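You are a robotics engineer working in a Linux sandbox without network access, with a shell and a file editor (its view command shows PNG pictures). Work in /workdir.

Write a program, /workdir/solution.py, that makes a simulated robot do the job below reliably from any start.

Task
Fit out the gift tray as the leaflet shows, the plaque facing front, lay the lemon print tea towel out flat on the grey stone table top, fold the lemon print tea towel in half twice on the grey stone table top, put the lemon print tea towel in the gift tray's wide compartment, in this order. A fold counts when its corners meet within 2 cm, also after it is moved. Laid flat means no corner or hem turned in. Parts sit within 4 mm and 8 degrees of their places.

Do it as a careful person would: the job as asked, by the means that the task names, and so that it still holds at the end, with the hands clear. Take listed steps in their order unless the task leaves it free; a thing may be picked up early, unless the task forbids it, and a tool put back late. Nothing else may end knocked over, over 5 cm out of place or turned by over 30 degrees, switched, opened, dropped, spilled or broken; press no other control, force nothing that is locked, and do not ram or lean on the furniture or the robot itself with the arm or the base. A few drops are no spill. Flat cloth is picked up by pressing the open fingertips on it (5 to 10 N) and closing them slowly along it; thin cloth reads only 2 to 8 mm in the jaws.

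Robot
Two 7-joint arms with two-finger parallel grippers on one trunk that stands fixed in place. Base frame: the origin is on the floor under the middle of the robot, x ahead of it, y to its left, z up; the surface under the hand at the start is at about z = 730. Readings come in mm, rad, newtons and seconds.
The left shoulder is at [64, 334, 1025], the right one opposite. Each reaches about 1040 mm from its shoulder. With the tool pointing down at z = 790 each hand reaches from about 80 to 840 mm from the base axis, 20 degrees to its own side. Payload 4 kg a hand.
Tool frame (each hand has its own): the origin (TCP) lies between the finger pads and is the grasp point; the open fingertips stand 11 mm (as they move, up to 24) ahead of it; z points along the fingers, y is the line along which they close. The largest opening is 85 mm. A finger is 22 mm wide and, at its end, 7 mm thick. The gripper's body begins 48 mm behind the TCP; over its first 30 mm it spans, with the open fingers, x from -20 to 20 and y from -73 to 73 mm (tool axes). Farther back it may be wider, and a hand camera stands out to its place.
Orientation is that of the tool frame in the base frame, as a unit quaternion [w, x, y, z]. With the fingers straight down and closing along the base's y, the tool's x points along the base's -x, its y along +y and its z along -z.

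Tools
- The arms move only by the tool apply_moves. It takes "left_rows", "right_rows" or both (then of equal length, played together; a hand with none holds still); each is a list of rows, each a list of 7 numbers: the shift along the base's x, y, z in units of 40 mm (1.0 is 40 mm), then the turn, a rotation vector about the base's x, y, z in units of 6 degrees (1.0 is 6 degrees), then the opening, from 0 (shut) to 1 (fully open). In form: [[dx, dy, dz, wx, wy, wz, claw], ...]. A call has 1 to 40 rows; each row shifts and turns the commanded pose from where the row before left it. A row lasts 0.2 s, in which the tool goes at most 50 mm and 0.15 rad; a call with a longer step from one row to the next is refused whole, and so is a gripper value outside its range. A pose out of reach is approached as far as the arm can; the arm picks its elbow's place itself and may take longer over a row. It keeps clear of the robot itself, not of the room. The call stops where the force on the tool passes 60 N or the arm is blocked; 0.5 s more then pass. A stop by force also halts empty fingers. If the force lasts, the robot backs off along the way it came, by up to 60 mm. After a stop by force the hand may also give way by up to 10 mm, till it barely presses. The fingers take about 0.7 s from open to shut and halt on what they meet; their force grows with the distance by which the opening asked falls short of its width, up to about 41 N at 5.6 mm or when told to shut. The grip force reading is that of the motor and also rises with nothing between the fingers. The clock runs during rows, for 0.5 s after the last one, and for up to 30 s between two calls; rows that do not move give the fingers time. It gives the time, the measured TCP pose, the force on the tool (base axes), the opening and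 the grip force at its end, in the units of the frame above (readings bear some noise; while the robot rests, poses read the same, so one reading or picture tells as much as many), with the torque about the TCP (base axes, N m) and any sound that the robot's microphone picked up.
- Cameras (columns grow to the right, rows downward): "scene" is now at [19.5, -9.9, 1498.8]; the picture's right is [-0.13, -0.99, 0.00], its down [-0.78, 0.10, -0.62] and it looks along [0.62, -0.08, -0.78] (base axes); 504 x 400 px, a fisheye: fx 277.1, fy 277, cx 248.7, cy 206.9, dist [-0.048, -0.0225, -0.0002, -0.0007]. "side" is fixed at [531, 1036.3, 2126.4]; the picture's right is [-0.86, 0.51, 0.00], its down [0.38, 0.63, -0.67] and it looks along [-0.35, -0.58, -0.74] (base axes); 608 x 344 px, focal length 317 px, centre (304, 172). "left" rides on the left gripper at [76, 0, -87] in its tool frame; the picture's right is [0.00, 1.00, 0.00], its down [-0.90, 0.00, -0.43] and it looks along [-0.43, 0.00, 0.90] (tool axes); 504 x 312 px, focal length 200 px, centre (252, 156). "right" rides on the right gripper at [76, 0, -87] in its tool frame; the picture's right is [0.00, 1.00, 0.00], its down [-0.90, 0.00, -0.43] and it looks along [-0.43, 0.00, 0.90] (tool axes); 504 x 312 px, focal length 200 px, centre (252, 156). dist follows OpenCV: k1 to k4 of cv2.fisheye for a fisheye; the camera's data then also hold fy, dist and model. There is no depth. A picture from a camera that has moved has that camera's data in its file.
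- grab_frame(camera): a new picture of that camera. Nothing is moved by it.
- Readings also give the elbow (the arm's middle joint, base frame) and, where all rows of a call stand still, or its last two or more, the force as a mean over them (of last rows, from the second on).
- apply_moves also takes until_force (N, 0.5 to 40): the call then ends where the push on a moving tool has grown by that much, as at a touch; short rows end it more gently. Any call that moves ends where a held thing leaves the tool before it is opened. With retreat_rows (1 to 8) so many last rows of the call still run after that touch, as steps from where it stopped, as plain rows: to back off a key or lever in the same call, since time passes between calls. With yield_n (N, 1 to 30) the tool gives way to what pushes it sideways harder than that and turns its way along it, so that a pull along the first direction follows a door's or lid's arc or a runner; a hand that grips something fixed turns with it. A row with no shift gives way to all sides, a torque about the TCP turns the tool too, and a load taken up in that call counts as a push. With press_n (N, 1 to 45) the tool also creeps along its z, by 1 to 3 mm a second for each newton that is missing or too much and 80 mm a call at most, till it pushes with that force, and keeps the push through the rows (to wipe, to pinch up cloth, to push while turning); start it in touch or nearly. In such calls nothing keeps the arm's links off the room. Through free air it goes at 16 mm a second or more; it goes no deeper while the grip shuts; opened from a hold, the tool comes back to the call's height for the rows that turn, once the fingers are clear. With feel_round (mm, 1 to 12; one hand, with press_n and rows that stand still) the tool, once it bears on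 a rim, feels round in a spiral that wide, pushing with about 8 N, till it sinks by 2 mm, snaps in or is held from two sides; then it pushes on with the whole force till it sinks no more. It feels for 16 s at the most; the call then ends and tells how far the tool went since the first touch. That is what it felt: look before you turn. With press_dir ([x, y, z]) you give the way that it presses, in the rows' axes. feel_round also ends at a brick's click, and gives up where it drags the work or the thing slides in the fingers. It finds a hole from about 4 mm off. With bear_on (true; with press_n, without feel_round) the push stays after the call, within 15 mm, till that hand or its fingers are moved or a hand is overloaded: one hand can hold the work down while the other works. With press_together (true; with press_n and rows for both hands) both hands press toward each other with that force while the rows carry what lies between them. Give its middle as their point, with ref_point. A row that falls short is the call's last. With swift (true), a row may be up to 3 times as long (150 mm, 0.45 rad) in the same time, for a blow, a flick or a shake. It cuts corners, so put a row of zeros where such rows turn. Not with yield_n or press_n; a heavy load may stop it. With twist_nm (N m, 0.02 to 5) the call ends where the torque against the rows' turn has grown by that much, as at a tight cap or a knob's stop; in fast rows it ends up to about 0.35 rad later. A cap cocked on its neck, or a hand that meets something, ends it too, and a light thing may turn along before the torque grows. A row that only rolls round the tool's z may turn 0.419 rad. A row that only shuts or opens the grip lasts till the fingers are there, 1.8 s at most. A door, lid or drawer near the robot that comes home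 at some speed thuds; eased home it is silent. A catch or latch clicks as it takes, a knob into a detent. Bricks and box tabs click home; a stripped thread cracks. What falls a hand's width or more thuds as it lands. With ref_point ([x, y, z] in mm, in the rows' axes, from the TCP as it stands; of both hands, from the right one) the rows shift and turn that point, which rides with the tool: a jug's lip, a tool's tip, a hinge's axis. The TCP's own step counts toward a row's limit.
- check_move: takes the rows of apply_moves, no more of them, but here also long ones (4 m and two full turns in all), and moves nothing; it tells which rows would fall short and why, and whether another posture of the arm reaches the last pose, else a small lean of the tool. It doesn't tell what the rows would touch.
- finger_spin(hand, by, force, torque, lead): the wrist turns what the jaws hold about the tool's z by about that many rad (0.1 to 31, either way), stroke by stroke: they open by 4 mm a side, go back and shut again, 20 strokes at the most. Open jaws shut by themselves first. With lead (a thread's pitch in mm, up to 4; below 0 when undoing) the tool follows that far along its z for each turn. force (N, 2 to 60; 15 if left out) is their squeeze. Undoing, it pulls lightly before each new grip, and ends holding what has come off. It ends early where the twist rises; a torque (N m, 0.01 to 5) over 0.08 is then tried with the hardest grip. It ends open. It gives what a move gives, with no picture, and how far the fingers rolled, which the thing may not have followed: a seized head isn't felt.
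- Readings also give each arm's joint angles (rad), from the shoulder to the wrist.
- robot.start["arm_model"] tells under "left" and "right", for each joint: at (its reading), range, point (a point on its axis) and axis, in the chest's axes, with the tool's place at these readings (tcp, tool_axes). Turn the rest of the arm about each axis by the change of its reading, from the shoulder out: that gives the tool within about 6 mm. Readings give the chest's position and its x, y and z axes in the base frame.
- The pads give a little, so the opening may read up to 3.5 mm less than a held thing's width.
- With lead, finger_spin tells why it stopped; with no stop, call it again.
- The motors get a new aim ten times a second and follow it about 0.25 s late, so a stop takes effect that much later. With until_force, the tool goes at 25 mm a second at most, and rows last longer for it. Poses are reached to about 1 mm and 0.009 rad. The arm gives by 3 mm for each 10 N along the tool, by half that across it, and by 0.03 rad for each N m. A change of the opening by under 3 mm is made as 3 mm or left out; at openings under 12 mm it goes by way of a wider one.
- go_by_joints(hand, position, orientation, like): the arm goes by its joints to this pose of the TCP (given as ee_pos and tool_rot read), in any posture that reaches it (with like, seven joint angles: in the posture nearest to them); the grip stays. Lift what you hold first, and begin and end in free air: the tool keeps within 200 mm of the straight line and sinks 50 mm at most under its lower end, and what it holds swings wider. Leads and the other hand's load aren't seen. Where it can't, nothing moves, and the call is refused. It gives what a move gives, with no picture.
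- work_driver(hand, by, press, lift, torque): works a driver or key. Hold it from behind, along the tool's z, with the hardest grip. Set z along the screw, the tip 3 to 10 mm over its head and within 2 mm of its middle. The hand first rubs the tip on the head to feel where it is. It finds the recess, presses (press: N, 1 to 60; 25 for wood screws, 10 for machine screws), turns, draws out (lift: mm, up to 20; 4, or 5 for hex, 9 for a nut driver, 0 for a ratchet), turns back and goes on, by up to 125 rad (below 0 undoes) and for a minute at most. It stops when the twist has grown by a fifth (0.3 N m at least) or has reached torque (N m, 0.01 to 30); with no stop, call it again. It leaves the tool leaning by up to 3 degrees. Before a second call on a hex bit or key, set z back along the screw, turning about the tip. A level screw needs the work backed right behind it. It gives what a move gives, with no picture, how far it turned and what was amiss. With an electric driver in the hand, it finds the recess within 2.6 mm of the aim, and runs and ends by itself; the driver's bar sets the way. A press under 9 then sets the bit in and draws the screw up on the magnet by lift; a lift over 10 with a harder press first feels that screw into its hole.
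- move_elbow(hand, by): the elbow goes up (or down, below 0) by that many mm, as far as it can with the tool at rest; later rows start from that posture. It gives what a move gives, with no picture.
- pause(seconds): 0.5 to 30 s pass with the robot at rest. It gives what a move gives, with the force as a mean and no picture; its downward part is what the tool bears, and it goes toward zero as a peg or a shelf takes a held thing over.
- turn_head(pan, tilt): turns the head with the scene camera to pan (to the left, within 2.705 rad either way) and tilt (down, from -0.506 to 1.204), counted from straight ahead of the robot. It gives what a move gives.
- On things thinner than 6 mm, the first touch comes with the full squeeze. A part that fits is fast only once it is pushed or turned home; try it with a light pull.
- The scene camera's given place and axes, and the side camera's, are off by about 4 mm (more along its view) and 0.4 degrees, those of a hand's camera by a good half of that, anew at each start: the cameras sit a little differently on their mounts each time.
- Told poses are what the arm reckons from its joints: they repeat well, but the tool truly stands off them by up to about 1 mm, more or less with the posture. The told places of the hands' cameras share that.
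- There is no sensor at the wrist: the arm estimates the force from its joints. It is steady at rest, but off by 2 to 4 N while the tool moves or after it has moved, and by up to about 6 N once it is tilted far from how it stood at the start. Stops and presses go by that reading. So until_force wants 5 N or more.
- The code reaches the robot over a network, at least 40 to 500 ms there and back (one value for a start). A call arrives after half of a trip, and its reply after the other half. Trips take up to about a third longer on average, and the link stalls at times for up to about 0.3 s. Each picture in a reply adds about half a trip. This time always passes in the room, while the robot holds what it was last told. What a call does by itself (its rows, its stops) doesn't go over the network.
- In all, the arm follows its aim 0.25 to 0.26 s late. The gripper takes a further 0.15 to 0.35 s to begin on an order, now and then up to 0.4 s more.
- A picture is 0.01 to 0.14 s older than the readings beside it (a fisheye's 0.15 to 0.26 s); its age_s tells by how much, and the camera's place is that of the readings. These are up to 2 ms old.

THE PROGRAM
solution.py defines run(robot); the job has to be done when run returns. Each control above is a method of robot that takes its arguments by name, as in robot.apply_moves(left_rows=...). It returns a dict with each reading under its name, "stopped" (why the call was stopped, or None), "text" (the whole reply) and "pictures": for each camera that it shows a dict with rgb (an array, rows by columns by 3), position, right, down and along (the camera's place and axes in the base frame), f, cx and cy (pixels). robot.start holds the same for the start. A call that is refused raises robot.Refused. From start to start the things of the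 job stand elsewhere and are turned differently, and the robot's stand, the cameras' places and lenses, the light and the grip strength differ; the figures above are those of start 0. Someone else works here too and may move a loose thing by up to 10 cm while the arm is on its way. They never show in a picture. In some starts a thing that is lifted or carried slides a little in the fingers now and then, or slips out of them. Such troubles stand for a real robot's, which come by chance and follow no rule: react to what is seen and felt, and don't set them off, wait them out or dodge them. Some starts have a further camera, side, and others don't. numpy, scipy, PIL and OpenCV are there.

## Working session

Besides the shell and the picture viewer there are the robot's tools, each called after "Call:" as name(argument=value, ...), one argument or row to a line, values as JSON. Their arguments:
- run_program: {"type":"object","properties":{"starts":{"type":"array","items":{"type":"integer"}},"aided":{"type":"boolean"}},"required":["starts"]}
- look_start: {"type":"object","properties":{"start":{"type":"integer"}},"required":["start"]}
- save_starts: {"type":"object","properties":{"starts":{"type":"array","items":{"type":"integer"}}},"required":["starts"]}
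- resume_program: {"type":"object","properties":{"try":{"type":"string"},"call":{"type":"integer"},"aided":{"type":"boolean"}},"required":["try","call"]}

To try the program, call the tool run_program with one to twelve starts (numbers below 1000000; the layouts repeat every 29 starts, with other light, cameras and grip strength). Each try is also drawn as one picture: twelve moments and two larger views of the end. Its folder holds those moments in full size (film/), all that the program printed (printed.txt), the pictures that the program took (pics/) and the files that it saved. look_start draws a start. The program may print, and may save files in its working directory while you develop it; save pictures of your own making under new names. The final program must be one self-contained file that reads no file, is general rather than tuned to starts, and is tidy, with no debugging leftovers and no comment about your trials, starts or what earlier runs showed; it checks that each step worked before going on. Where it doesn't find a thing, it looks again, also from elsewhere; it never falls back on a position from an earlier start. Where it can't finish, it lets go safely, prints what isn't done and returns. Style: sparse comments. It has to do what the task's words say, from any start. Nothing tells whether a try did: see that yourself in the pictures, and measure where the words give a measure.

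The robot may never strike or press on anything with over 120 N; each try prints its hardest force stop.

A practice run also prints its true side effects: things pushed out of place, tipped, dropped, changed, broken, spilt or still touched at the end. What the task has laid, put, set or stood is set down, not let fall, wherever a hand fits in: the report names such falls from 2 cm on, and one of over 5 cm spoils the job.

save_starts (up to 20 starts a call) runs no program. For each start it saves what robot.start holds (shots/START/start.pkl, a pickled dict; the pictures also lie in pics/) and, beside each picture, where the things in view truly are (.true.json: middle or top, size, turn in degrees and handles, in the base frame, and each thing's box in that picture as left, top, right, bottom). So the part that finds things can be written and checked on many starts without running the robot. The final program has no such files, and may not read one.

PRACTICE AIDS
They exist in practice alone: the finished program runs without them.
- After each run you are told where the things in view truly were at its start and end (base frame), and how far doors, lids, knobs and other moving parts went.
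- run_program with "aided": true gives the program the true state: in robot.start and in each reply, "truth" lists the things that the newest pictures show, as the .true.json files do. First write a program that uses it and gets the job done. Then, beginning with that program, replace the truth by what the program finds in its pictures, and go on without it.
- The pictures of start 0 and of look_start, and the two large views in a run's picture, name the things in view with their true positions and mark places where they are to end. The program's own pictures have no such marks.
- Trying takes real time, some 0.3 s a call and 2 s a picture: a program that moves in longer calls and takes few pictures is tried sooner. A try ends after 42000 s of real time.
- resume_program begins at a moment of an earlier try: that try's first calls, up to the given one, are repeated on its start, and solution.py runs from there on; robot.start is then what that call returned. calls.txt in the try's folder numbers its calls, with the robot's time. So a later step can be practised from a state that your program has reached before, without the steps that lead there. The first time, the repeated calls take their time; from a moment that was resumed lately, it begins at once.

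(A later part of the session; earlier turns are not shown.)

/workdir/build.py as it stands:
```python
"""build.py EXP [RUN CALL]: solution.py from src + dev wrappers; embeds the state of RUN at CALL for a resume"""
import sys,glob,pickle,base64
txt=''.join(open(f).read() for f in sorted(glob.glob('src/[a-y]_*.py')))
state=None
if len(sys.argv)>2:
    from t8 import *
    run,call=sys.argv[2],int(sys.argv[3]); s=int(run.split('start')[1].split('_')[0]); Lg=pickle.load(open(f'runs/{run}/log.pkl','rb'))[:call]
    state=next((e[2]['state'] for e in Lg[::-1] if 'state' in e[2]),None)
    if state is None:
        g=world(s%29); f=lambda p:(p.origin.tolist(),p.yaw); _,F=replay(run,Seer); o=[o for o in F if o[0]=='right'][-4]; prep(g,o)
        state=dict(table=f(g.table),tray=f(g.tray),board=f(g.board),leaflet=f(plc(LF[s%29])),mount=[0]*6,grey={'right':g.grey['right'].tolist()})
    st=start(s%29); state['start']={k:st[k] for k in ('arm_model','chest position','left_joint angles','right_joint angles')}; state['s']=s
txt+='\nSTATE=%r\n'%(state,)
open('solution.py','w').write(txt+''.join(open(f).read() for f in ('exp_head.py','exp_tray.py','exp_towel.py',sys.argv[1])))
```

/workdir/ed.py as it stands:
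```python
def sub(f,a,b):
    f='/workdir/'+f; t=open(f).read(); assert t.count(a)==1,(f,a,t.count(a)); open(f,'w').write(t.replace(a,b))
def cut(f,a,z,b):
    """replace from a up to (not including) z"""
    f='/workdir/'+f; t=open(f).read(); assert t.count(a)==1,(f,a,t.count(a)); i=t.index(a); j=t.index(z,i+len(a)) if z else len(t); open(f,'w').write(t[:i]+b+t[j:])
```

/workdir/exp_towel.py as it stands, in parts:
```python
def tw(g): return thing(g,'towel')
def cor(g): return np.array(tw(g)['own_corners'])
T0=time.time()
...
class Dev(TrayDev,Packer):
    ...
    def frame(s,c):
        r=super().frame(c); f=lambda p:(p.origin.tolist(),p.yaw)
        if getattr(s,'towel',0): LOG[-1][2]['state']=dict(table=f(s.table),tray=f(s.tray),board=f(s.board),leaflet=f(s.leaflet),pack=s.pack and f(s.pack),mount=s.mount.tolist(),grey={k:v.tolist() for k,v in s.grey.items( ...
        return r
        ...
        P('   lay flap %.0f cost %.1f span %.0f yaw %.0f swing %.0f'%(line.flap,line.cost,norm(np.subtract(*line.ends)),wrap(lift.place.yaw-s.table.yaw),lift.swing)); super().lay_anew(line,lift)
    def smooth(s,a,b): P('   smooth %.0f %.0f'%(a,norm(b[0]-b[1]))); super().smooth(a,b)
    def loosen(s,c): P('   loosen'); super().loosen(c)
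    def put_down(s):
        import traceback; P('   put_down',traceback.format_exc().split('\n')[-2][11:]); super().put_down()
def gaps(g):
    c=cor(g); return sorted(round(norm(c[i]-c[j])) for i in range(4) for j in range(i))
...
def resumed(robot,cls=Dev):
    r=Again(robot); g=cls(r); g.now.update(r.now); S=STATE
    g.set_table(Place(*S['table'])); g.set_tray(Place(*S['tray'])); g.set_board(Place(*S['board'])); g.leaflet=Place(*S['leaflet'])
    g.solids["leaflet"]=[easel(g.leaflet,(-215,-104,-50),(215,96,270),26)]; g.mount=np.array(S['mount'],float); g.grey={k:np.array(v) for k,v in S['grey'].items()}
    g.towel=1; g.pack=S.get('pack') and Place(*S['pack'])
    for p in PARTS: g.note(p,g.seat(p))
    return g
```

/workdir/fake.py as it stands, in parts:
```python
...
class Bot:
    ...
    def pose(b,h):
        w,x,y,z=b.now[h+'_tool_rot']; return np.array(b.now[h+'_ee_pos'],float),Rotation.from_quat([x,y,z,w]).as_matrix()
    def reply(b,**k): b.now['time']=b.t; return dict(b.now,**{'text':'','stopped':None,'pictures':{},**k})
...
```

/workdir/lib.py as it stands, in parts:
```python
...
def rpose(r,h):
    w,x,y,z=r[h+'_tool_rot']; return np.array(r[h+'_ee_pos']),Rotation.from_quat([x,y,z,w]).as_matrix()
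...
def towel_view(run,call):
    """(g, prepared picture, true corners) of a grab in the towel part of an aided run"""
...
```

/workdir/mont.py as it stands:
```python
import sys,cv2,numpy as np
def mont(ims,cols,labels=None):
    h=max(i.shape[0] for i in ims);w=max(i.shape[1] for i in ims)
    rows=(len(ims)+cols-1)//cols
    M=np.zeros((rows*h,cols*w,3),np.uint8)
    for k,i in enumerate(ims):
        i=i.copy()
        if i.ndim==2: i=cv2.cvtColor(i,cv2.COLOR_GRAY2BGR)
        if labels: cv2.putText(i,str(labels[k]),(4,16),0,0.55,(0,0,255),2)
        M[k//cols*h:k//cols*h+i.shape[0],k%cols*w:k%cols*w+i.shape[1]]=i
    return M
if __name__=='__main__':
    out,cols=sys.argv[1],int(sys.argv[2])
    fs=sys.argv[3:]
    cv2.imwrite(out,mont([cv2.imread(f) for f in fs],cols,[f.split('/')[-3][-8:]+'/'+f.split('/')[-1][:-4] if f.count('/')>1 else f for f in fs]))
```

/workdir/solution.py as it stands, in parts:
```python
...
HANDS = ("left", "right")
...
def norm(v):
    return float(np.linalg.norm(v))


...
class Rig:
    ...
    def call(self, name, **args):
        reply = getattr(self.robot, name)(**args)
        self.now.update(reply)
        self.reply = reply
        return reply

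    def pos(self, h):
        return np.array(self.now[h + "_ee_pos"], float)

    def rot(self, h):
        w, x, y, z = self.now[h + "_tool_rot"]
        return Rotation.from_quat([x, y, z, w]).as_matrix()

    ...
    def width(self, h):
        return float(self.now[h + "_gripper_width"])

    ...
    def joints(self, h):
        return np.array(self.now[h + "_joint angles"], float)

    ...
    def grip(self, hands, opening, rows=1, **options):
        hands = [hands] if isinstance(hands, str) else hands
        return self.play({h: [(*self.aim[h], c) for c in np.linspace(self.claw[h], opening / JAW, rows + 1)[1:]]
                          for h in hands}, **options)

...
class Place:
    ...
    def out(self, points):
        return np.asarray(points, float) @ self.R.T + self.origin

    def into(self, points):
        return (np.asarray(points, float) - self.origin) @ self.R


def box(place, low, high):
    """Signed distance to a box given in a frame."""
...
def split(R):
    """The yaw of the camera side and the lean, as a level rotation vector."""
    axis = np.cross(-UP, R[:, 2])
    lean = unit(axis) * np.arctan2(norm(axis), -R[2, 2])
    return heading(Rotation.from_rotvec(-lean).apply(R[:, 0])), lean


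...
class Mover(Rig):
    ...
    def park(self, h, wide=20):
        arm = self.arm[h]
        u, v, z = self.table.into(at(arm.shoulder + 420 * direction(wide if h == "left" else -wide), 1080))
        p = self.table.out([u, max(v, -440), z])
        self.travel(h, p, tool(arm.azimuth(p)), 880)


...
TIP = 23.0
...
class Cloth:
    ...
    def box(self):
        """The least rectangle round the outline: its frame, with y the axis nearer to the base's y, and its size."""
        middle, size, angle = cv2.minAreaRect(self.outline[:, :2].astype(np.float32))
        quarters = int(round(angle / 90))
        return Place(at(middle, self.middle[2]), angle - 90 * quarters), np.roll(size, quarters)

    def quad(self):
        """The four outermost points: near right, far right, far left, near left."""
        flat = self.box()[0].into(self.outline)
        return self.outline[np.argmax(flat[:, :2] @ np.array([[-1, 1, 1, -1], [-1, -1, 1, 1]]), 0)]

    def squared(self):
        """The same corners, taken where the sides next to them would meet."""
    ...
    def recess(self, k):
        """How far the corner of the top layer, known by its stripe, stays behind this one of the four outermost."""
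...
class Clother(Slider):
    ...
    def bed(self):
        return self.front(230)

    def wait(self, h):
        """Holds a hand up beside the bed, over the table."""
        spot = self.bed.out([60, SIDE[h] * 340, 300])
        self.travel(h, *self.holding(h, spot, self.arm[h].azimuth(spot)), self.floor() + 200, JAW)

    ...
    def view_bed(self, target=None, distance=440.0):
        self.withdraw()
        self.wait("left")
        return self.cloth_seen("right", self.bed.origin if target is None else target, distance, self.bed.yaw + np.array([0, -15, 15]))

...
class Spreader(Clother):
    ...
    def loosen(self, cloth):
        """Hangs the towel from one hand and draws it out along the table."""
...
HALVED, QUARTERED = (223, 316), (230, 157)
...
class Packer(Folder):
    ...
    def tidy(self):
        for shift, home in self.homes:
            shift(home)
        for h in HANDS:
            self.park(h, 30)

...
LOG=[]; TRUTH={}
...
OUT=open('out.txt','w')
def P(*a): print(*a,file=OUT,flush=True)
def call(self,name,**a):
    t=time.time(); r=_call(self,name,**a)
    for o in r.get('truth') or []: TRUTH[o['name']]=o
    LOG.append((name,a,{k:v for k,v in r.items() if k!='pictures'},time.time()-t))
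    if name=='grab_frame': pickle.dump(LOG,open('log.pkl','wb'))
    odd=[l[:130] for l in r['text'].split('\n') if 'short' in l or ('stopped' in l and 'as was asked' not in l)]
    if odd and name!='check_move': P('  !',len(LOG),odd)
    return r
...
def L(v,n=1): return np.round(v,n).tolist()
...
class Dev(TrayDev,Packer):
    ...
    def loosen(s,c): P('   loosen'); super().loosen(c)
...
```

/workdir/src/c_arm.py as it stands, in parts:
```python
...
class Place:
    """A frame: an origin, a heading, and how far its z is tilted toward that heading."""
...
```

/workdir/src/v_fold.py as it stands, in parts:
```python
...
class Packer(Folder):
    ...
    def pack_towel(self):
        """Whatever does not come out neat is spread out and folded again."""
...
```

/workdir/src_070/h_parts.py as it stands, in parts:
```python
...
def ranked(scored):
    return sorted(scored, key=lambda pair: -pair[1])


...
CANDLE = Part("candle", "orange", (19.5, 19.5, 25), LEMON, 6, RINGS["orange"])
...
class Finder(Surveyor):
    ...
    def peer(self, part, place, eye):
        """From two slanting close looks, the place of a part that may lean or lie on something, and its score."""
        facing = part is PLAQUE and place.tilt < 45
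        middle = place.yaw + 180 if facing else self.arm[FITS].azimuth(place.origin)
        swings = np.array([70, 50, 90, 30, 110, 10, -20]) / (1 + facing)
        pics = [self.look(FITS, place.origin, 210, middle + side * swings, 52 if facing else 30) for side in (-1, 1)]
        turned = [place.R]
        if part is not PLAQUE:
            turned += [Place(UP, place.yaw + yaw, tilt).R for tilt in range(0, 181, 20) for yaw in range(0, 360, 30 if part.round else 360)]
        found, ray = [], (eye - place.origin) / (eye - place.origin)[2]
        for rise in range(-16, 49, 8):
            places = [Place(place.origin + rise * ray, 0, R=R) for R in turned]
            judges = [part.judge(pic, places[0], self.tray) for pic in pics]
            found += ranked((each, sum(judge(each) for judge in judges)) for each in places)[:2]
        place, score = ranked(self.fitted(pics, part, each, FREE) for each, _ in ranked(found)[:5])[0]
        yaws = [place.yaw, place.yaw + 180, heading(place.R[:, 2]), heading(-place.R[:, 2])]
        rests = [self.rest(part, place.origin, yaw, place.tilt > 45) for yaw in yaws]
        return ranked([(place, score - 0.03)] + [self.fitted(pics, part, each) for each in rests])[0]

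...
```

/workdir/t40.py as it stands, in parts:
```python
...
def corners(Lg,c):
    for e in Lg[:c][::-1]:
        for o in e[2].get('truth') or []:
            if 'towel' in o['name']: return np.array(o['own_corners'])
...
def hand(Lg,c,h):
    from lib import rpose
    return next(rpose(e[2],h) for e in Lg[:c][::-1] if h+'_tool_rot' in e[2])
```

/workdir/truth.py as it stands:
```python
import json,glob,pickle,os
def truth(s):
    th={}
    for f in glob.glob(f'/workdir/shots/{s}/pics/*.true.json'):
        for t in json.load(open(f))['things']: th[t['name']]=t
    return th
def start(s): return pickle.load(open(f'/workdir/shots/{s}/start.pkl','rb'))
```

```bash
cd /workdir && python3 - <<'E'
from ed import *
f='src/h_parts.py'
sub(f,"yaw, place.tilt > 45) for yaw in yaws]\n        return ranked([(place, score - 0.03)]","yaw, 45 < place.tilt < 135) for yaw in yaws]\n        return ranked([(place, score - (1 if part is CANDLE and place.tilt > 135 else 0.03))]")
sub('exp_towel.py',"super().smooth(a,b)","return super().smooth(a,b)")
sub('exp_towel.py',"import traceback; P('   put_down',traceback.format_exc().split('\\n')[-2][11:]); super().put_down()","import sys\n        if sys.exc_info()[1]: P('   PD',str(sys.exc_info()[1])[:130])\n        super().put_down()")
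E
cat > xy.py <<'E'
I=lambda v:str(np.round(np.nan_to_num(v,posinf=99)).astype(int).tolist()).replace(' ','')
def sides(c): q=c.squared(); return I([norm(q[i]-q[(i+1)%4]) for i in range(4)])
class Late(Exception): pass
class Y(Dev):
    limit=6000; verbose=0; stage=''
    def snap(s,m,cams=(),fr=None):
        for h in cams: s.frame(h)
        fr=fr or s.pack
        P('  ',m,'c=%d'%len(LOG),gaps(s)[-1] if s.stage=='stow' else '',I(fr.into(cor(s))),I([fr.into(s.pos(h)+TIP*s.rot(h)[:,2]) for h in HANDS]),*[s.width(h) for h in HANDS])
    def unwind(s,h,limit=1.6):
        j=s.joints(h); n=len(LOG); super().unwind(h,limit)
        if len(LOG)>n: P('UNWIND',h,limit,n,L(j),L(s.joints(h)))
    def next_lay(s,c):
        if time.time()-T0>s.limit: raise Late
        return super().next_lay(c)
    def pinch_both(s,lift,o,shear=0):
        if shear: P('   shear %.0f'%shear)
        super().pinch_both(lift,o,shear)
    def named(s,name,f,*a):
        s.stage=name
        try: return f(*a)
        except Trouble as e: P('X',name,str(e)[:130]); raise
        finally: s.stage=''
    def first_fold(s,*a): return s.named('f1',super().first_fold,*a)
    def second_fold(s,*a): return s.named('f2',super().second_fold,*a)
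    def stow(s,*a): return s.named('stow',super().stow,*a)
    def take_out(s): P('TAKE OUT'); return s.named('out',super().take_out)
    def trace(s,flap,h,*a):
        s.tracer=h; super().trace(flap,h,*a); s.tracer=None; s.snap('traced',(h,))
    tracer=None
    def move(s,*a,**k):
        r=super().move(*a,**k)
        if s.tracer and s.verbose: s.snap('.',(s.tracer,))
        return r
    def unroll(s,h,*a):
        s.snap('unroll',HANDS if s.verbose else (h,)); super().unroll(h,*a)
    def folded(s,size,*a):
        try: return super().folded(size,*a)
        finally:
            c=s.last; two=size==QUARTERED
            P('FOLD%d'%(1+two),sides(c),'%.2f'%(c.area/c.box()[1].prod()),*[I(c.recess(k)) for k in (0,3)[two:]],'gap',gaps(s)[-1] if two else I(gaps(s)[:2]),'c=%d'%len(LOG))
    def view_tray(s):
        c,off=super().view_tray(); k=np.linalg.norm(c.quad()-s.tray.out([-141,-128,0]),axis=1).argmin()
        P('TRAY %.2f'%(off[c.mask]<(103,136)).all(1).mean(),sides(c),I(c.recess(k)),'gap',gaps(s)[-1],I(s.tray.into(cor(s))),round(tw(s)['top_z']-730),'c=%d'%len(LOG)); return c,off
E
cat > x8.py <<'E'
@guarded
def run(robot):
    g=resumed(robot,Y); g.verbose=1; g.homes={'tray':g.tray}
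    try: g.second_fold(18); g.stow(40)
    except Trouble: g.put_down()
    P('r=%.0f'%(time.time()-T0)); g.take_out(); g.view_bed(); P('r=%.0f'%(time.time()-T0))
    g.park('right',30); g.park('left',30); h='left'; j=g.joints(h)
    for q in ([0,0,0,1.5,0,0,0],[1.4,0,1.4,1.5,1.4,0,-1.4],[2.8,0,2.8,1.5,2.8,0,-2.8],[2.8,-.5,2.8,1.5,2.8,-1.1,-2.8]):
        p,R=g.arm[h].pose(np.array(q)); g.call('go_by_joints',hand=h,position=p.tolist(),like=q,orientation=np.roll(Rotation.from_matrix(R).as_quat(),1).tolist()); P(L(g.joints(h)))
    g.wait(h); P('r=%.0f'%(time.time()-T0)); g.unwind('right',0)
E
cat > ex.sh <<'E'
(cat xy.py $1; echo "PARAMS=$2") > x_.py; python3 build.py x_.py $3 $4 && python3 -m py_compile solution.py
E
./ex.sh x8.py "{}" 070_start152 295; cat fake.py | head -60; python3 -m pyflakes solution.py 2>&1 | head
```

```text
"""kinematic stand-in for the robot, to catch errors before a real try"""
import sys,os,runpy,numpy as np,cv2,time
from scipy.spatial.transform import Rotation
import lib
from truth import truth,start
class Refused(Exception): pass
class Bot:
    Refused=Refused
    def __init__(b,s,shape):
        b.start=dict(start(s)); t=truth(s); b.start['truth']=list(t.values()); b.now={k:v for k,v in b.start.items() if k!='pictures'}; b.t=0; b.shape=shape
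        T=t['grey stone table top']; y=T['yaw']-90; b.table=lib.Place(lib.at(T['top'],730)-390*lib.direction(y),y)
        b.arm={h:lib.Arm(h,b.start) for h in lib.HANDS}; b.worst=0
    def pose(b,h):
        w,x,y,z=b.now[h+'_tool_rot']; return np.array(b.now[h+'_ee_pos'],float),Rotation.from_quat([x,y,z,w]).as_matrix()
    def reply(b,**k): b.now['time']=b.t; return dict(b.now,**{'text':'','stopped':None,'pictures':{},**k})
    def apply_moves(b,**a):
        stop=None
        for h in lib.HANDS:
            rows=a.get(h+'_rows')
            if not rows: continue
            p,R=b.pose(h); assert len(rows)<=40
            for r in rows:
                r=np.array(r); assert np.linalg.norm(r[:3])*40<=50.01 and np.linalg.norm(r[3:6])*6<=8.6,r
                p=p+r[:3]*40; R=Rotation.from_rotvec(np.radians(r[3:6]*6)).as_matrix()@R
                s=b.arm[h].strain(p,R)
                if s>1.25 and b.t>6: print('   strain',h,round(float(s),1),b.table.into(p).round(),round(lib.split(R)[0]),round(np.degrees(lib.norm(lib.split(R)[1]))))
            if 'until_force' in a: p=p+[0,0,14]; stop='touch'
            x,y,z,w=Rotation.from_matrix(R).as_quat(); b.now[h+'_ee_pos']=p.tolist(); b.now[h+'_tool_rot']=[w,x,y,z]
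            b.now[h+'_gripper_width']=max(rows[-1][6]*85,2.7); b.now[h+'_elbow']=b.arm[h].elbow(p-310*R[:,2]).tolist(); n=len(rows)
        b.t+=n*.2+.5
        return b.reply(stopped=stop)
    def move_elbow(b,**a): return b.reply()
    def turn_head(b,**a): return b.reply()
    def pause(b,**a): return b.reply()
    def grab_frame(b,camera):
        pic=dict(b.start['pictures'][camera])
        if camera in lib.HANDS:
            p,R=b.pose(camera); pic.update(position=p+R@lib.CAMERA_AT,right=R[:,1],down=R@lib.unit([-.9,0,-.43]),along=R@lib.unit([-.43,0,.9]))
            q=b.table.into(lib.on_level(pic,lib.pixels(pic),733)); im=np.full(pic['rgb'].shape,160,np.uint8)
            c,half=b.shape(b); d=np.minimum(half[0]-abs(q[...,0]-c[0]),half[1]-abs(q[...,1]-c[1]))
            im[d>0]=(240,235,185); im[abs(d-13)<3]=(60,70,150); im[(d>30)&(np.hypot(q[...,0]%70-35,q[...,1]%70-35)<13)]=(230,210,40); pic['rgb']=cv2.GaussianBlur(im,(0,0),.6)
        return b.reply(pictures={camera:pic})
if __name__=='__main__':
    os.makedirs('/tmp/fk',exist_ok=True); os.chdir('/tmp/fk')
    def shape(b):
        if b.t<40: return (200,0),(90,150)
        if b.t<85: return (240,0),(155,205)
        return (240,0),((160,225) if b.t<135 else (80,225))
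    for s in map(int,sys.argv[1:]):
        t=time.time(); b=Bot(s,shape); runpy.run_path('/workdir/solution.py')['run'](b); print('start',s,'sim',round(b.t),'cpu',round(time.time()-t,1))
        o=open('out.txt').read()
        if 'Error' in o or 'Trouble' in o or os.environ.get('V'): print(o[-int(os.environ.get('V',600)):])
python3.13: No module named pyflakes
```

```bash
cd /workdir && cat > fk2.py <<'E'
"""runs the towel part of solution.py (a resume build) against the kinematic stand-in"""
from fake import *
os.makedirs('/tmp/fk',exist_ok=True); os.chdir('/tmp/fk')
G=runpy.run_path('/workdir/solution.py'); G=G['resumed'].__globals__; S=G['STATE']; form=[(240,0),(157,225)]
b=Bot(S['s']%29,lambda b:form); b.go_by_joints=lambda **a:b.reply(); am=b.apply_moves
def moves(**a):
    am(**a)
    for h in lib.HANDS: b.now[h+'_gripper_width']=max(b.now[h+'_gripper_width'],4.1)
    return b.reply(stopped='touch' if a.get('until_force',99)<10 else None)
b.apply_moves=moves
G['TRUTH']['towel']=dict(name='towel',own_corners=np.zeros((4,3)),lies_open=0,top_z=0)
class Z(G['Y']):
    def view_bed(s,t=None,*a):
        form[0]=b.table.into(s.bed.origin if t is None else t)[:2]
        if t is None: form[1]=(157,225) if s.n>3 else (157,212) if s.n>1 else (90,150)
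        return super().view_bed(t,*a)
    def folded(s,size,*a): form[1]=np.array(size)/2; return super().folded(size,*a)
    def view_tray(s): form[0]=b.table.into(s.tray.out([-46,0,0]))[:2]; return super().view_tray()
    def find_tray(s): pass
    def slide(s,*a): return G['Slider'].slide(s,*a)
g=G['resumed'](b,Z); g.homes={'tray':g.tray,'board':g.board}; g.verbose=1
try:
    g.pack_towel(); g.take_out(); g.loosen(g.view_bed()); g.unwind('left',0); g.wait('left'); g.wait('right'); g.grip(lib.HANDS,0); g.put_down(); g.wait('left'); g.grip('left',0); g.put_down(); g.tidy()
finally: print(''.join(l[:90].rstrip()+'\n' for l in open('out.txt') if l[:3] not in('   ',)))
E
time python3 fk2.py 2>&1 | cut -c1-110 | uniq | tail -60
```

```text
S1r a=0.39 n=4 [175, 296, 177, 300] [2, 3, 3, 2] hem=1.00 c=3 t=14 r=1 [[-223, 272, -730],
S2r a=0.39 n=4 [175, 296, 177, 300] [2, 3, 3, 2] hem=1.00 c=19 t=54 r=3 [[-223, 272, -730]
S3r a=0.96 n=4 [313, 422, 309, 422] [4, 3, 3, 1] hem=1.00 c=37 t=97 r=5 [[-223, 272, -730]
S4r a=0.96 n=4 [313, 422, 309, 422] [4, 3, 3, 1] hem=1.00 c=48 t=113 r=6 [[-223, 272, -730
S5r a=1.02 n=4 [313, 451, 312, 449] [3, 2, 3, 1] hem=1.00 c=59 t=129 r=8 [[-223, 272, -730
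S6r a=0.51 n=4 [222, 314, 222, 314] [3, 3, 2, 2] hem=1.00 c=73 t=165 r=9 [[-223, 272, -730
FOLD1 [225,318,227,317] 1.00 [1,3] [3,3] gap [0,0] c=73
S7l a=0.49 n=3 c=96 t=197 r=10 [[-223, 272, -730], [-223, 272, -730], [-223, 272, -730], [
S8r a=0.27 n=4 [229, 155, 229, 161] [2, 3, 3, 0] hem=1.00 c=115 t=220 r=12 [[-223, 272, -7
FOLD2 [234,160,233,162] 0.99 [3,3] gap 0 c=115
S9r a=0.27 n=4 [229, 157, 229, 159] [2, 3, 3, 0] hem=1.00 c=131 t=256 r=14 [[-223, 272, -7
FOLD2 [236,160,232,162] 1.00 [3,3] gap 0 c=131
TRAY 1.00 [228,157,227,156] [3,1] gap 0 [[-420,-470,-730],[-420,-470,-730],[-420,-470,-730
TAKE OUT
TRAY 1.00 [228,157,227,156] [3,1] gap 0 [[-420,-470,-730],[-420,-470,-730],[-420,-470,-730
S10r a=1.02 n=4 [313, 451, 312, 449] [3, 2, 3, 1] hem=1.00 c=206 t=399 r=17 [[-223, 272, -
UNWIND left 0 214 [0.9, 0.4, 0.1, 1.4, -0.0, 1.3, 2.3] [0.9, 0.4, 0.1, 1.4, -0.0, 1.3, 2.3

Traceback (most recent call last):
  File "/workdir/fk2.py", line 23, in <module>
    g.pack_towel(); g.take_out(); g.loosen(g.view_bed()); g.unwind('left',0); g.wait('left'); g.wait('right');
                                                                                                              
  File "/workdir/solution.py", line 2399, in tidy
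    self.shift_board(self.homes["board"])
    ~~~~~~~~~~~~~~~~^^^^^^^^^^^^^^^^^^^^^
  File "/workdir/solution.py", line 1539, in shift_board
    raise Trouble("the board does not slide to its place")
<run_path>.Trouble: the board does not slide to its place
real	0m20.051s
user	0m19.282s
sys	0m0.647s
```

Call:
resume_program(
  try="070_start152",
  call=295,
  aided=true,
)

```text
start 152: the program ran to its end; ended at 1040 s after 169 calls; force stops 0; side effects: none; picture: runs/071_start152/film.png
truly, at the start (base frame, mm): wooden gift tray middle [403.0, -730.0, 748.0], turned -7.0 degrees; tray divider middle [412.0, -18.0, 761.0], turned -85.0 degrees; blue gift cup middle [358.0, 23.0, 764.0], turned 141.0 degrees; yellow gift cup middle [416.0, 167.0, 749.0], turned -135.0 degrees; green gift cup middle [287.0, 165.0, 749.0], turned -33.0 degrees; citrus candle middle [484.0, 26.0, 764.0], turned -4.0 degrees; gift plaque middle [526.0, 79.0, 768.0], turned -85.0 degrees; lemon print tea towel middle [341.0, -320.0, 751.0], its own corners [[431.0, -318.0, 731.0], [328.0, -194.0, 731.0], [274.0, -433.0, 731.0], [440.0, -325.0, 749.0]], 28% lying open; grey stone table top top [597.0, -311.0, 730.0], turned 85.0 degrees; gift tray's wide compartment top [357.0, -724.0, 736.0], turned -7.0 degrees; folded blue t-shirt middle [649.0, 512.0, 781.0], turned -94.0 degrees; terracotta tile middle [456.0, 537.0, 734.0], turned -95.0 degrees; folded blue t-shirt middle [649.0, 507.0, 761.0], turned -93.0 degrees; folded blue t-shirt middle [648.0, 513.0, 740.0], turned -96.0 degrees; gift tray leaflet middle [801.0, -682.0, 863.0], turned -107.0 degrees
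truly, at the end (base frame, mm): wooden gift tray middle [406.0, -722.0, 748.0], turned -8.0 degrees; tray divider middle [460.0, -730.0, 759.0], turned -8.0 degrees; blue gift cup middle [492.0, -833.0, 764.0], turned -159.0 degrees; yellow gift cup middle [500.0, -776.0, 764.0], turned -135.0 degrees; green gift cup middle [509.0, -718.0, 764.0], turned 64.0 degrees; citrus candle middle [517.0, -661.0, 765.0], turned 64.0 degrees; gift plaque middle [523.0, -622.0, 768.0], turned -8.0 degrees; lemon print tea towel middle [398.0, -42.0, 743.0], its own corners [[325.0, -7.0, 731.0], [292.0, -183.0, 731.0], [359.0, -98.0, 731.0], [495.0, 180.0, 736.0]], 45% lying open; grey stone table top top [597.0, -311.0, 730.0], turned 85.0 degrees; gift tray's wide compartment top [360.0, -715.0, 736.0], turned -8.0 degrees; folded blue t-shirt middle [649.0, 512.0, 781.0], turned -94.0 degrees; folded blue t-shirt middle [649.0, 507.0, 761.0], turned -93.0 degrees; folded blue t-shirt middle [648.0, 513.0, 740.0], turned -96.0 degrees; terracotta tile middle [456.0, 537.0, 734.0], turned -95.0 degrees
```

```bash
cd /workdir; cut -c1-190 runs/071_start152/out.txt | sed '/^S[0-9]/s/\[\[.*\]\]//'
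```

```text
S1r a=0.52 n=2 c=5 t=676 r=1754  0.51 85.1 84.8
FOLD1 [229,322,230,316] 0.98 [3,3] [4,3] gap [7,9] c=5
   . c=12  [[-126,-156,1],[-121,-160,1],[-113,155,1],[-114,152,9]] [[45,-133,7],[-11,-182,54]] 3.6 84.8
   . c=14  [[-127,-155,1],[-121,-160,1],[-113,155,1],[-114,152,9]] [[45,-133,7],[-6,-138,28]] 3.6 84.8
   . c=16  [[-131,-154,1],[-125,-159,1],[-113,156,1],[-114,152,9]] [[29,-120,59],[-5,-139,27]] 3.2 84.8
   . c=18  [[-131,-154,1],[-125,-159,1],[-113,156,1],[-114,152,9]] [[29,-120,58],[4,-107,29]] 3.2 68.0
   . c=20  [[-133,-155,4],[-129,-158,3],[-113,156,1],[-113,153,9]] [[45,-134,7],[-1,-121,21]] 3.6 36.0
   . c=22  [[-133,-155,4],[-129,-158,3],[-113,156,1],[-113,153,9]] [[46,-134,7],[-1,-121,21]] 3.2 36.0
   . c=24  [[-138,-149,13],[-144,-147,1],[-112,159,1],[-113,155,9]] [[45,-134,7],[-101,-123,20]] 3.2 32.8
   traced c=26  [[-139,-147,22],[-145,-147,9],[-112,159,1],[-113,155,9]] [[45,-134,7],[-101,-134,9]] 3.2 2.9
S2l a=0.49 n=1 c=29 t=716 r=1928  0.49 85.1 2.9
   unroll c=38  [[-102,136,31],[-119,117,21],[-95,161,1],[-95,153,11]] [[83,96,6],[-72,116,13]] 4.9 2.9
   unroll c=42  [[-105,136,31],[-121,116,20],[-96,162,1],[-96,154,11]] [[88,142,53],[-74,117,12]] 37.6 2.9
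S3r a=0.27 n=1 c=52 t=753 r=2133  0.27 85.1 85.1
FOLD2 [231,161,235,168] 0.95 [35,0] gap 38 c=52
   slid tray seen [-0.5, -0.5, -0.4] 318 -83 F 5 
S4r a=0.27 n=1 c=77 t=809 r=2224  0.27 85.1 85.1
FOLD2 [228,161,233,166] 0.95 [32,-3] gap 36 c=77
  ! 82 ['stopped in row 8 (right hand): the held thing left the tool; the commanded pose is now the measured one']
   . c=84 35 [[-104,80,13],[-119,53,4],[-105,85,1],[-101,82,5]] [[13,104,54],[95,64,14]] 85.1 5.2
   . c=86 35 [[-104,81,12],[-119,53,4],[-105,85,1],[-101,82,5]] [[27,53,27],[95,64,14]] 85.1 5.2
   . c=88 35 [[-109,81,11],[-120,51,4],[-111,85,1],[-106,82,7]] [[27,53,27],[78,64,65]] 85.1 5.2
   . c=90 35 [[-108,82,10],[-120,53,4],[-108,85,5],[-105,82,9]] [[34,14,29],[79,64,65]] 68.4 5.2
   . c=92 37 [[-94,89,8],[-110,61,4],[-92,93,4],[-90,89,7]] [[30,28,21],[94,63,13]] 36.4 5.2
   . c=94 37 [[-91,90,7],[-108,61,4],[-90,94,2],[-87,90,7]] [[30,28,21],[95,64,6]] 36.4 4.9
   . c=96 34 [[-98,78,30],[-113,56,10],[-107,80,21],[-95,77,27]] [[-80,48,19],[94,63,6]] 33.7 4.9
   traced c=98 30 [[-96,80,30],[-112,58,17],[-107,79,25],[-93,79,27]] [[-79,58,10],[94,63,6]] 5.2 4.9
TRAY 1.00 [227,136,227,169] [34,-1] gap 35 [[-133,-95,11],[-103,-113,11],[-131,-105,7],[-131,-94,9]] 51 c=109
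r=2468
TAKE OUT
TRAY 1.00 [227,135,226,169] [32,-1] gap 35 [[-133,-95,11],[-103,-113,11],[-131,-105,7],[-131,-94,9]] 51 c=112
   pinch right 2.3/4
TRAY 0.00 [86,170,143,115] [38,99] gap 416 [[-416,-133,1],[-240,-164,1],[-325,-98,1],[-605,36,6]] 45 c=122
   slid tray seen [2.0, -1.2, -0.6] 310 83 F 4 
S5r a=0.46 n=1 c=142 t=944 r=2678  0.45 85.1 85.1
r=2678
[0.2, -0.0, 0.2, 1.5, -0.1, -0.0, 0.1]
[0.5, 0.0, 0.5, 1.5, 0.0, 0.0, -0.0]
[2.3, 0.0, 2.3, 1.5, 0.1, 0.0, -0.2]
[2.8, -0.5, 2.8, 1.5, 2.8, -1.1, -2.8]
UNWIND left 1.6 148 [2.8, -0.5, 2.8, 1.5, 2.8, -1.1, -2.8] [0.1, 0.2, -0.0, 1.5, 0.0, 1.4, 0.0]
r=2769
UNWIND right 0 160 [-0.3, 0.3, 0.3, 1.5, -0.1, 1.4, 0.1] [-0.1, 0.2, 0.0, 1.5, -0.0, 1.4, 0.0]
```

```bash
cd /workdir && cat sb.py | head -20; python3 sb.py 071 0.6 5 152:5-52 ; python3 - <<'E'
from t40 import *
from lib import *
for run,cs in (('070_start152',range(296,310)),('071_start152',range(6,28))):
    Lg=pickle.load(open(f'runs/{run}/log.pkl','rb')); F=Place(*next(e[2]['state']['pack'] for e in Lg[cs[0]:] if 'state' in e[2]))
    for c in cs:
        e=Lg[c-1]
        if e[0]=='apply_moves': print(c,*[h[0]+I(F.into((lambda p,R:p+23*R[:,2])(*rpose(e[2],h)))) +' %.1f'%e[2][h+'_gripper_width'] for h in HANDS if h+'_rows' in e[1]],end=' | ')
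        elif e[0]=='grab_frame' and run[:3]=='070': print('\n',c,I(F.into(corners(Lg,c))[:2]))
    print()
E
```

```text
"""sb.py RUN scale cols start:first-last[:cam] ...: grabbed pictures of several starts"""
from lib import *
k=float(sys.argv[2]); sel=[]
for a in sys.argv[4:]:
    s,r,*cam=a.split(':'); run=f'{sys.argv[1]}_start{s}'; lo,hi=map(int,(r+'-'+r).split('-')[:2]); L=pickle.load(open(f'runs/{run}/log.pkl','rb'))
    fs=[f for f in sorted(glob.glob(f'runs/{run}/pics/*.png')) if not os.path.basename(f).startswith('000')]
    idx=[i+1 for i,e in enumerate(L) if e[0]=='grab_frame']
    if len(fs)!=len(idx): print('count',len(fs),len(idx))
    sel+=[(f,f'{s} {c} {f[-9:-4]}') for f,c in zip(fs[-len(idx):],idx) if lo<=c<=hi and (not cam or cam[0] in f.split('/')[-1])]
cv2.imwrite('v/b.png',mont([cv2.resize(cv2.imread(f)[20:280,62:442],None,fx=k,fy=k,interpolation=cv2.INTER_AREA) for f,c in sel],int(sys.argv[3]),[c for f,c in sel]))
count 41 40
296 r[-3,-182,52] 68.0 | 298 l[72,-138,27] 61.2 | 299 l[73,-137,-2] 61.2 | 300 l[48,-140,3] 4.9 | 
 301 [[-121,-161,1],[-116,-165,1]]
302 l[29,-121,58] 4.0 | 
 303 [[-120,-161,1],[-115,-165,1]]
304 r[2,-109,25] 67.7 | 305 l[45,-135,7] 4.3 r[-1,-124,18] 35.6 | 306 l[45,-135,6] 4.0 | 307 r[-101,-124,17] 35.6 | 308 r[-101,-134,7] 2.9 | 
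 309 [[-118,-156,27],[-118,-157,26]]

6 r[-10,-181,54] 84.8 | 8 l[74,-138,30] 61.2 | 9 l[74,-138,-2] 61.2 | 10 l[49,-138,3] 4.0 | 11 l[45,-133,7] 3.6 | 13 r[-6,-138,28] 84.8 | 15 l[29,-120,59] 3.2 | 17 r[4,-107,29] 68.0 | 19 l[45,-134,7] 3.6 r[-1,-121,21] 36.0 | 21 l[46,-134,7] 3.2 | 23 r[-101,-123,20] 32.8 | 25 r[-101,-134,9] 2.9 | 27 l[105,-136,56] 30.4 | 
```

View /workdir/v/b.png

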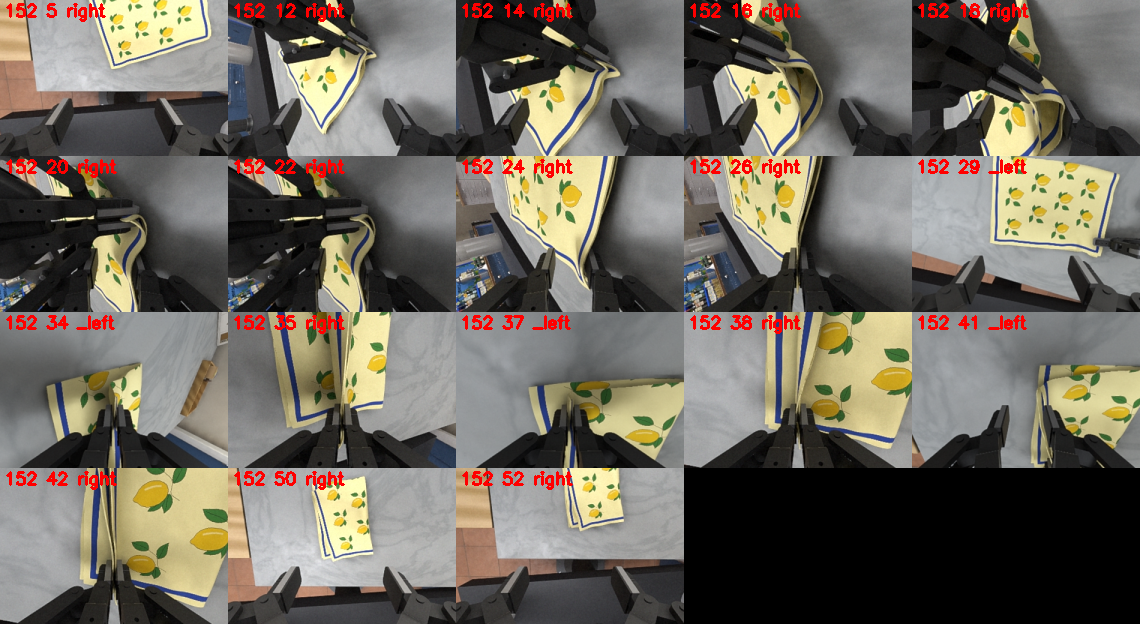

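```bash
cd /workdir && cat > t53.py <<'E'
from t40 import *
from lib import *
ims=[];names=[]
for d in sorted(glob.glob('runs/070_start*')):
    Lg=pickle.load(open(d+'/log.pkl','rb')); cs=[]
    for l in open(d+'/out.txt'):
        m=re.search(r'c=(\d+)',l); k=(l.split() or [''])[0]
        if k=='FOLD1': cs=[int(m[1])]
        elif cs and k in('edge','carried','traced'):
            cs.append(int(m[1]))
            if k=='traced':
                F=Place(*Lg[cs[0]-1][2]['state']['pack']); q=F.into(corners(Lg,cs[0])); o=np.argsort(q[:,1])[:2]; o=o[np.argsort(q[o,2])]
                W=lambda c:next(e[2]['left_gripper_width'] for e in Lg[:c][::-1] if 'left_gripper_width' in e[2])
                p,S=hand(Lg,cs[-1],'right'); pl,Sl=hand(Lg,cs[1],'left')
                print(d[-3:],'top-bot',I((q[o[1]]-q[o[0]])[:2]),'pin',I(F.into(pl+23*Sl[:,2])[:2]-q[o[0],:2]),*['%s %s'%(W(c),I((F.into(corners(Lg,c))-q)[o,:2])) for c in cs[1:]],'hand',I(((corners(Lg,cs[-1])[o]-p)@S-[0,0,23])[:,::2]))
                for c in cs[1:3]: ims.append(cv2.resize(towel_view(d[5:],c)[1]['rgb'][20:280,92:412,::-1],None,fx=.7,fy=.7)); names.append(d[-3:]+' %d'%c)
                cs=[]
cv2.imwrite('v/b.png',mont(ims,6,names))
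E
python3 t53.py
```

```text
145 top-bot [-2,10] pin [170,22] 3.7 [[6,-9],[16,-11]] 3.7 [[6,-9],[18,-11]] 3.7 [[-11,-5],[5,-5]] hand [[-36,-17],[-22,-25]]
145 top-bot [4,5] pin [172,23] 4.8 [[8,-8],[8,-7]] 4.8 [[8,-8],[8,-7]] 4.8 [[0,5],[0,0]] hand [[-28,-27],[-24,-29]]
147 top-bot [-11,-13] pin [168,13] 11.2 [[5,-10],[5,-10]] 10.9 [[-12,-3],[-13,-2]] 10.9 [[-24,2],[-15,5]] hand [[-41,-6],[-44,-26]]
147 top-bot [-5,10] pin [172,22] 4.1 [[8,-7],[8,-7]] 4.1 [[7,-7],[7,-6]] 4.1 [[4,2],[5,0]] hand [[-24,-25],[-27,-16]]
150 top-bot [-3,9] pin [174,22] 6.6 [[10,-7],[10,-7]] 6.6 [[5,-5],[6,-6]] 6.6 [[2,5],[6,0]] hand [[-24,-27],[-23,-24]]
151 top-bot [5,2] pin [175,21] 7.7 [[5,-7],[5,-7]] 7.0 [[6,-6],[5,-7]] 7.0 [[4,1],[-2,3]] hand [[-22,-27],[-24,-22]]
151 top-bot [-5,6] pin [169,22] 3.8 [[5,-8],[6,-9]] 3.8 [[5,-8],[6,-4]] 3.8 [[8,-1],[8,-5]] hand [[-17,-30],[-21,-28]]
152 top-bot [5,-5] pin [177,10] 4.9 [[8,-11],[8,-10]] 4.0 [[9,-11],[9,-10]] 4.0 [[11,-7],[6,-2]] hand [[-17,-31],[-17,-31]]
153 top-bot [-7,1] pin [172,19] 6.5 [[11,-12],[12,-12]] 5.2 [[11,-12],[14,-11]] 5.2 [[5,1],[12,-1]] hand [[-19,-26],[-19,-28]]
155 top-bot [7,11] pin [176,19] 12.9 [[0,-5],[0,-6]] 12.5 [[-8,1],[-8,0]] 12.5 [[-11,6],[-24,8]] hand [[-37,-24],[-44,-3]]
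```

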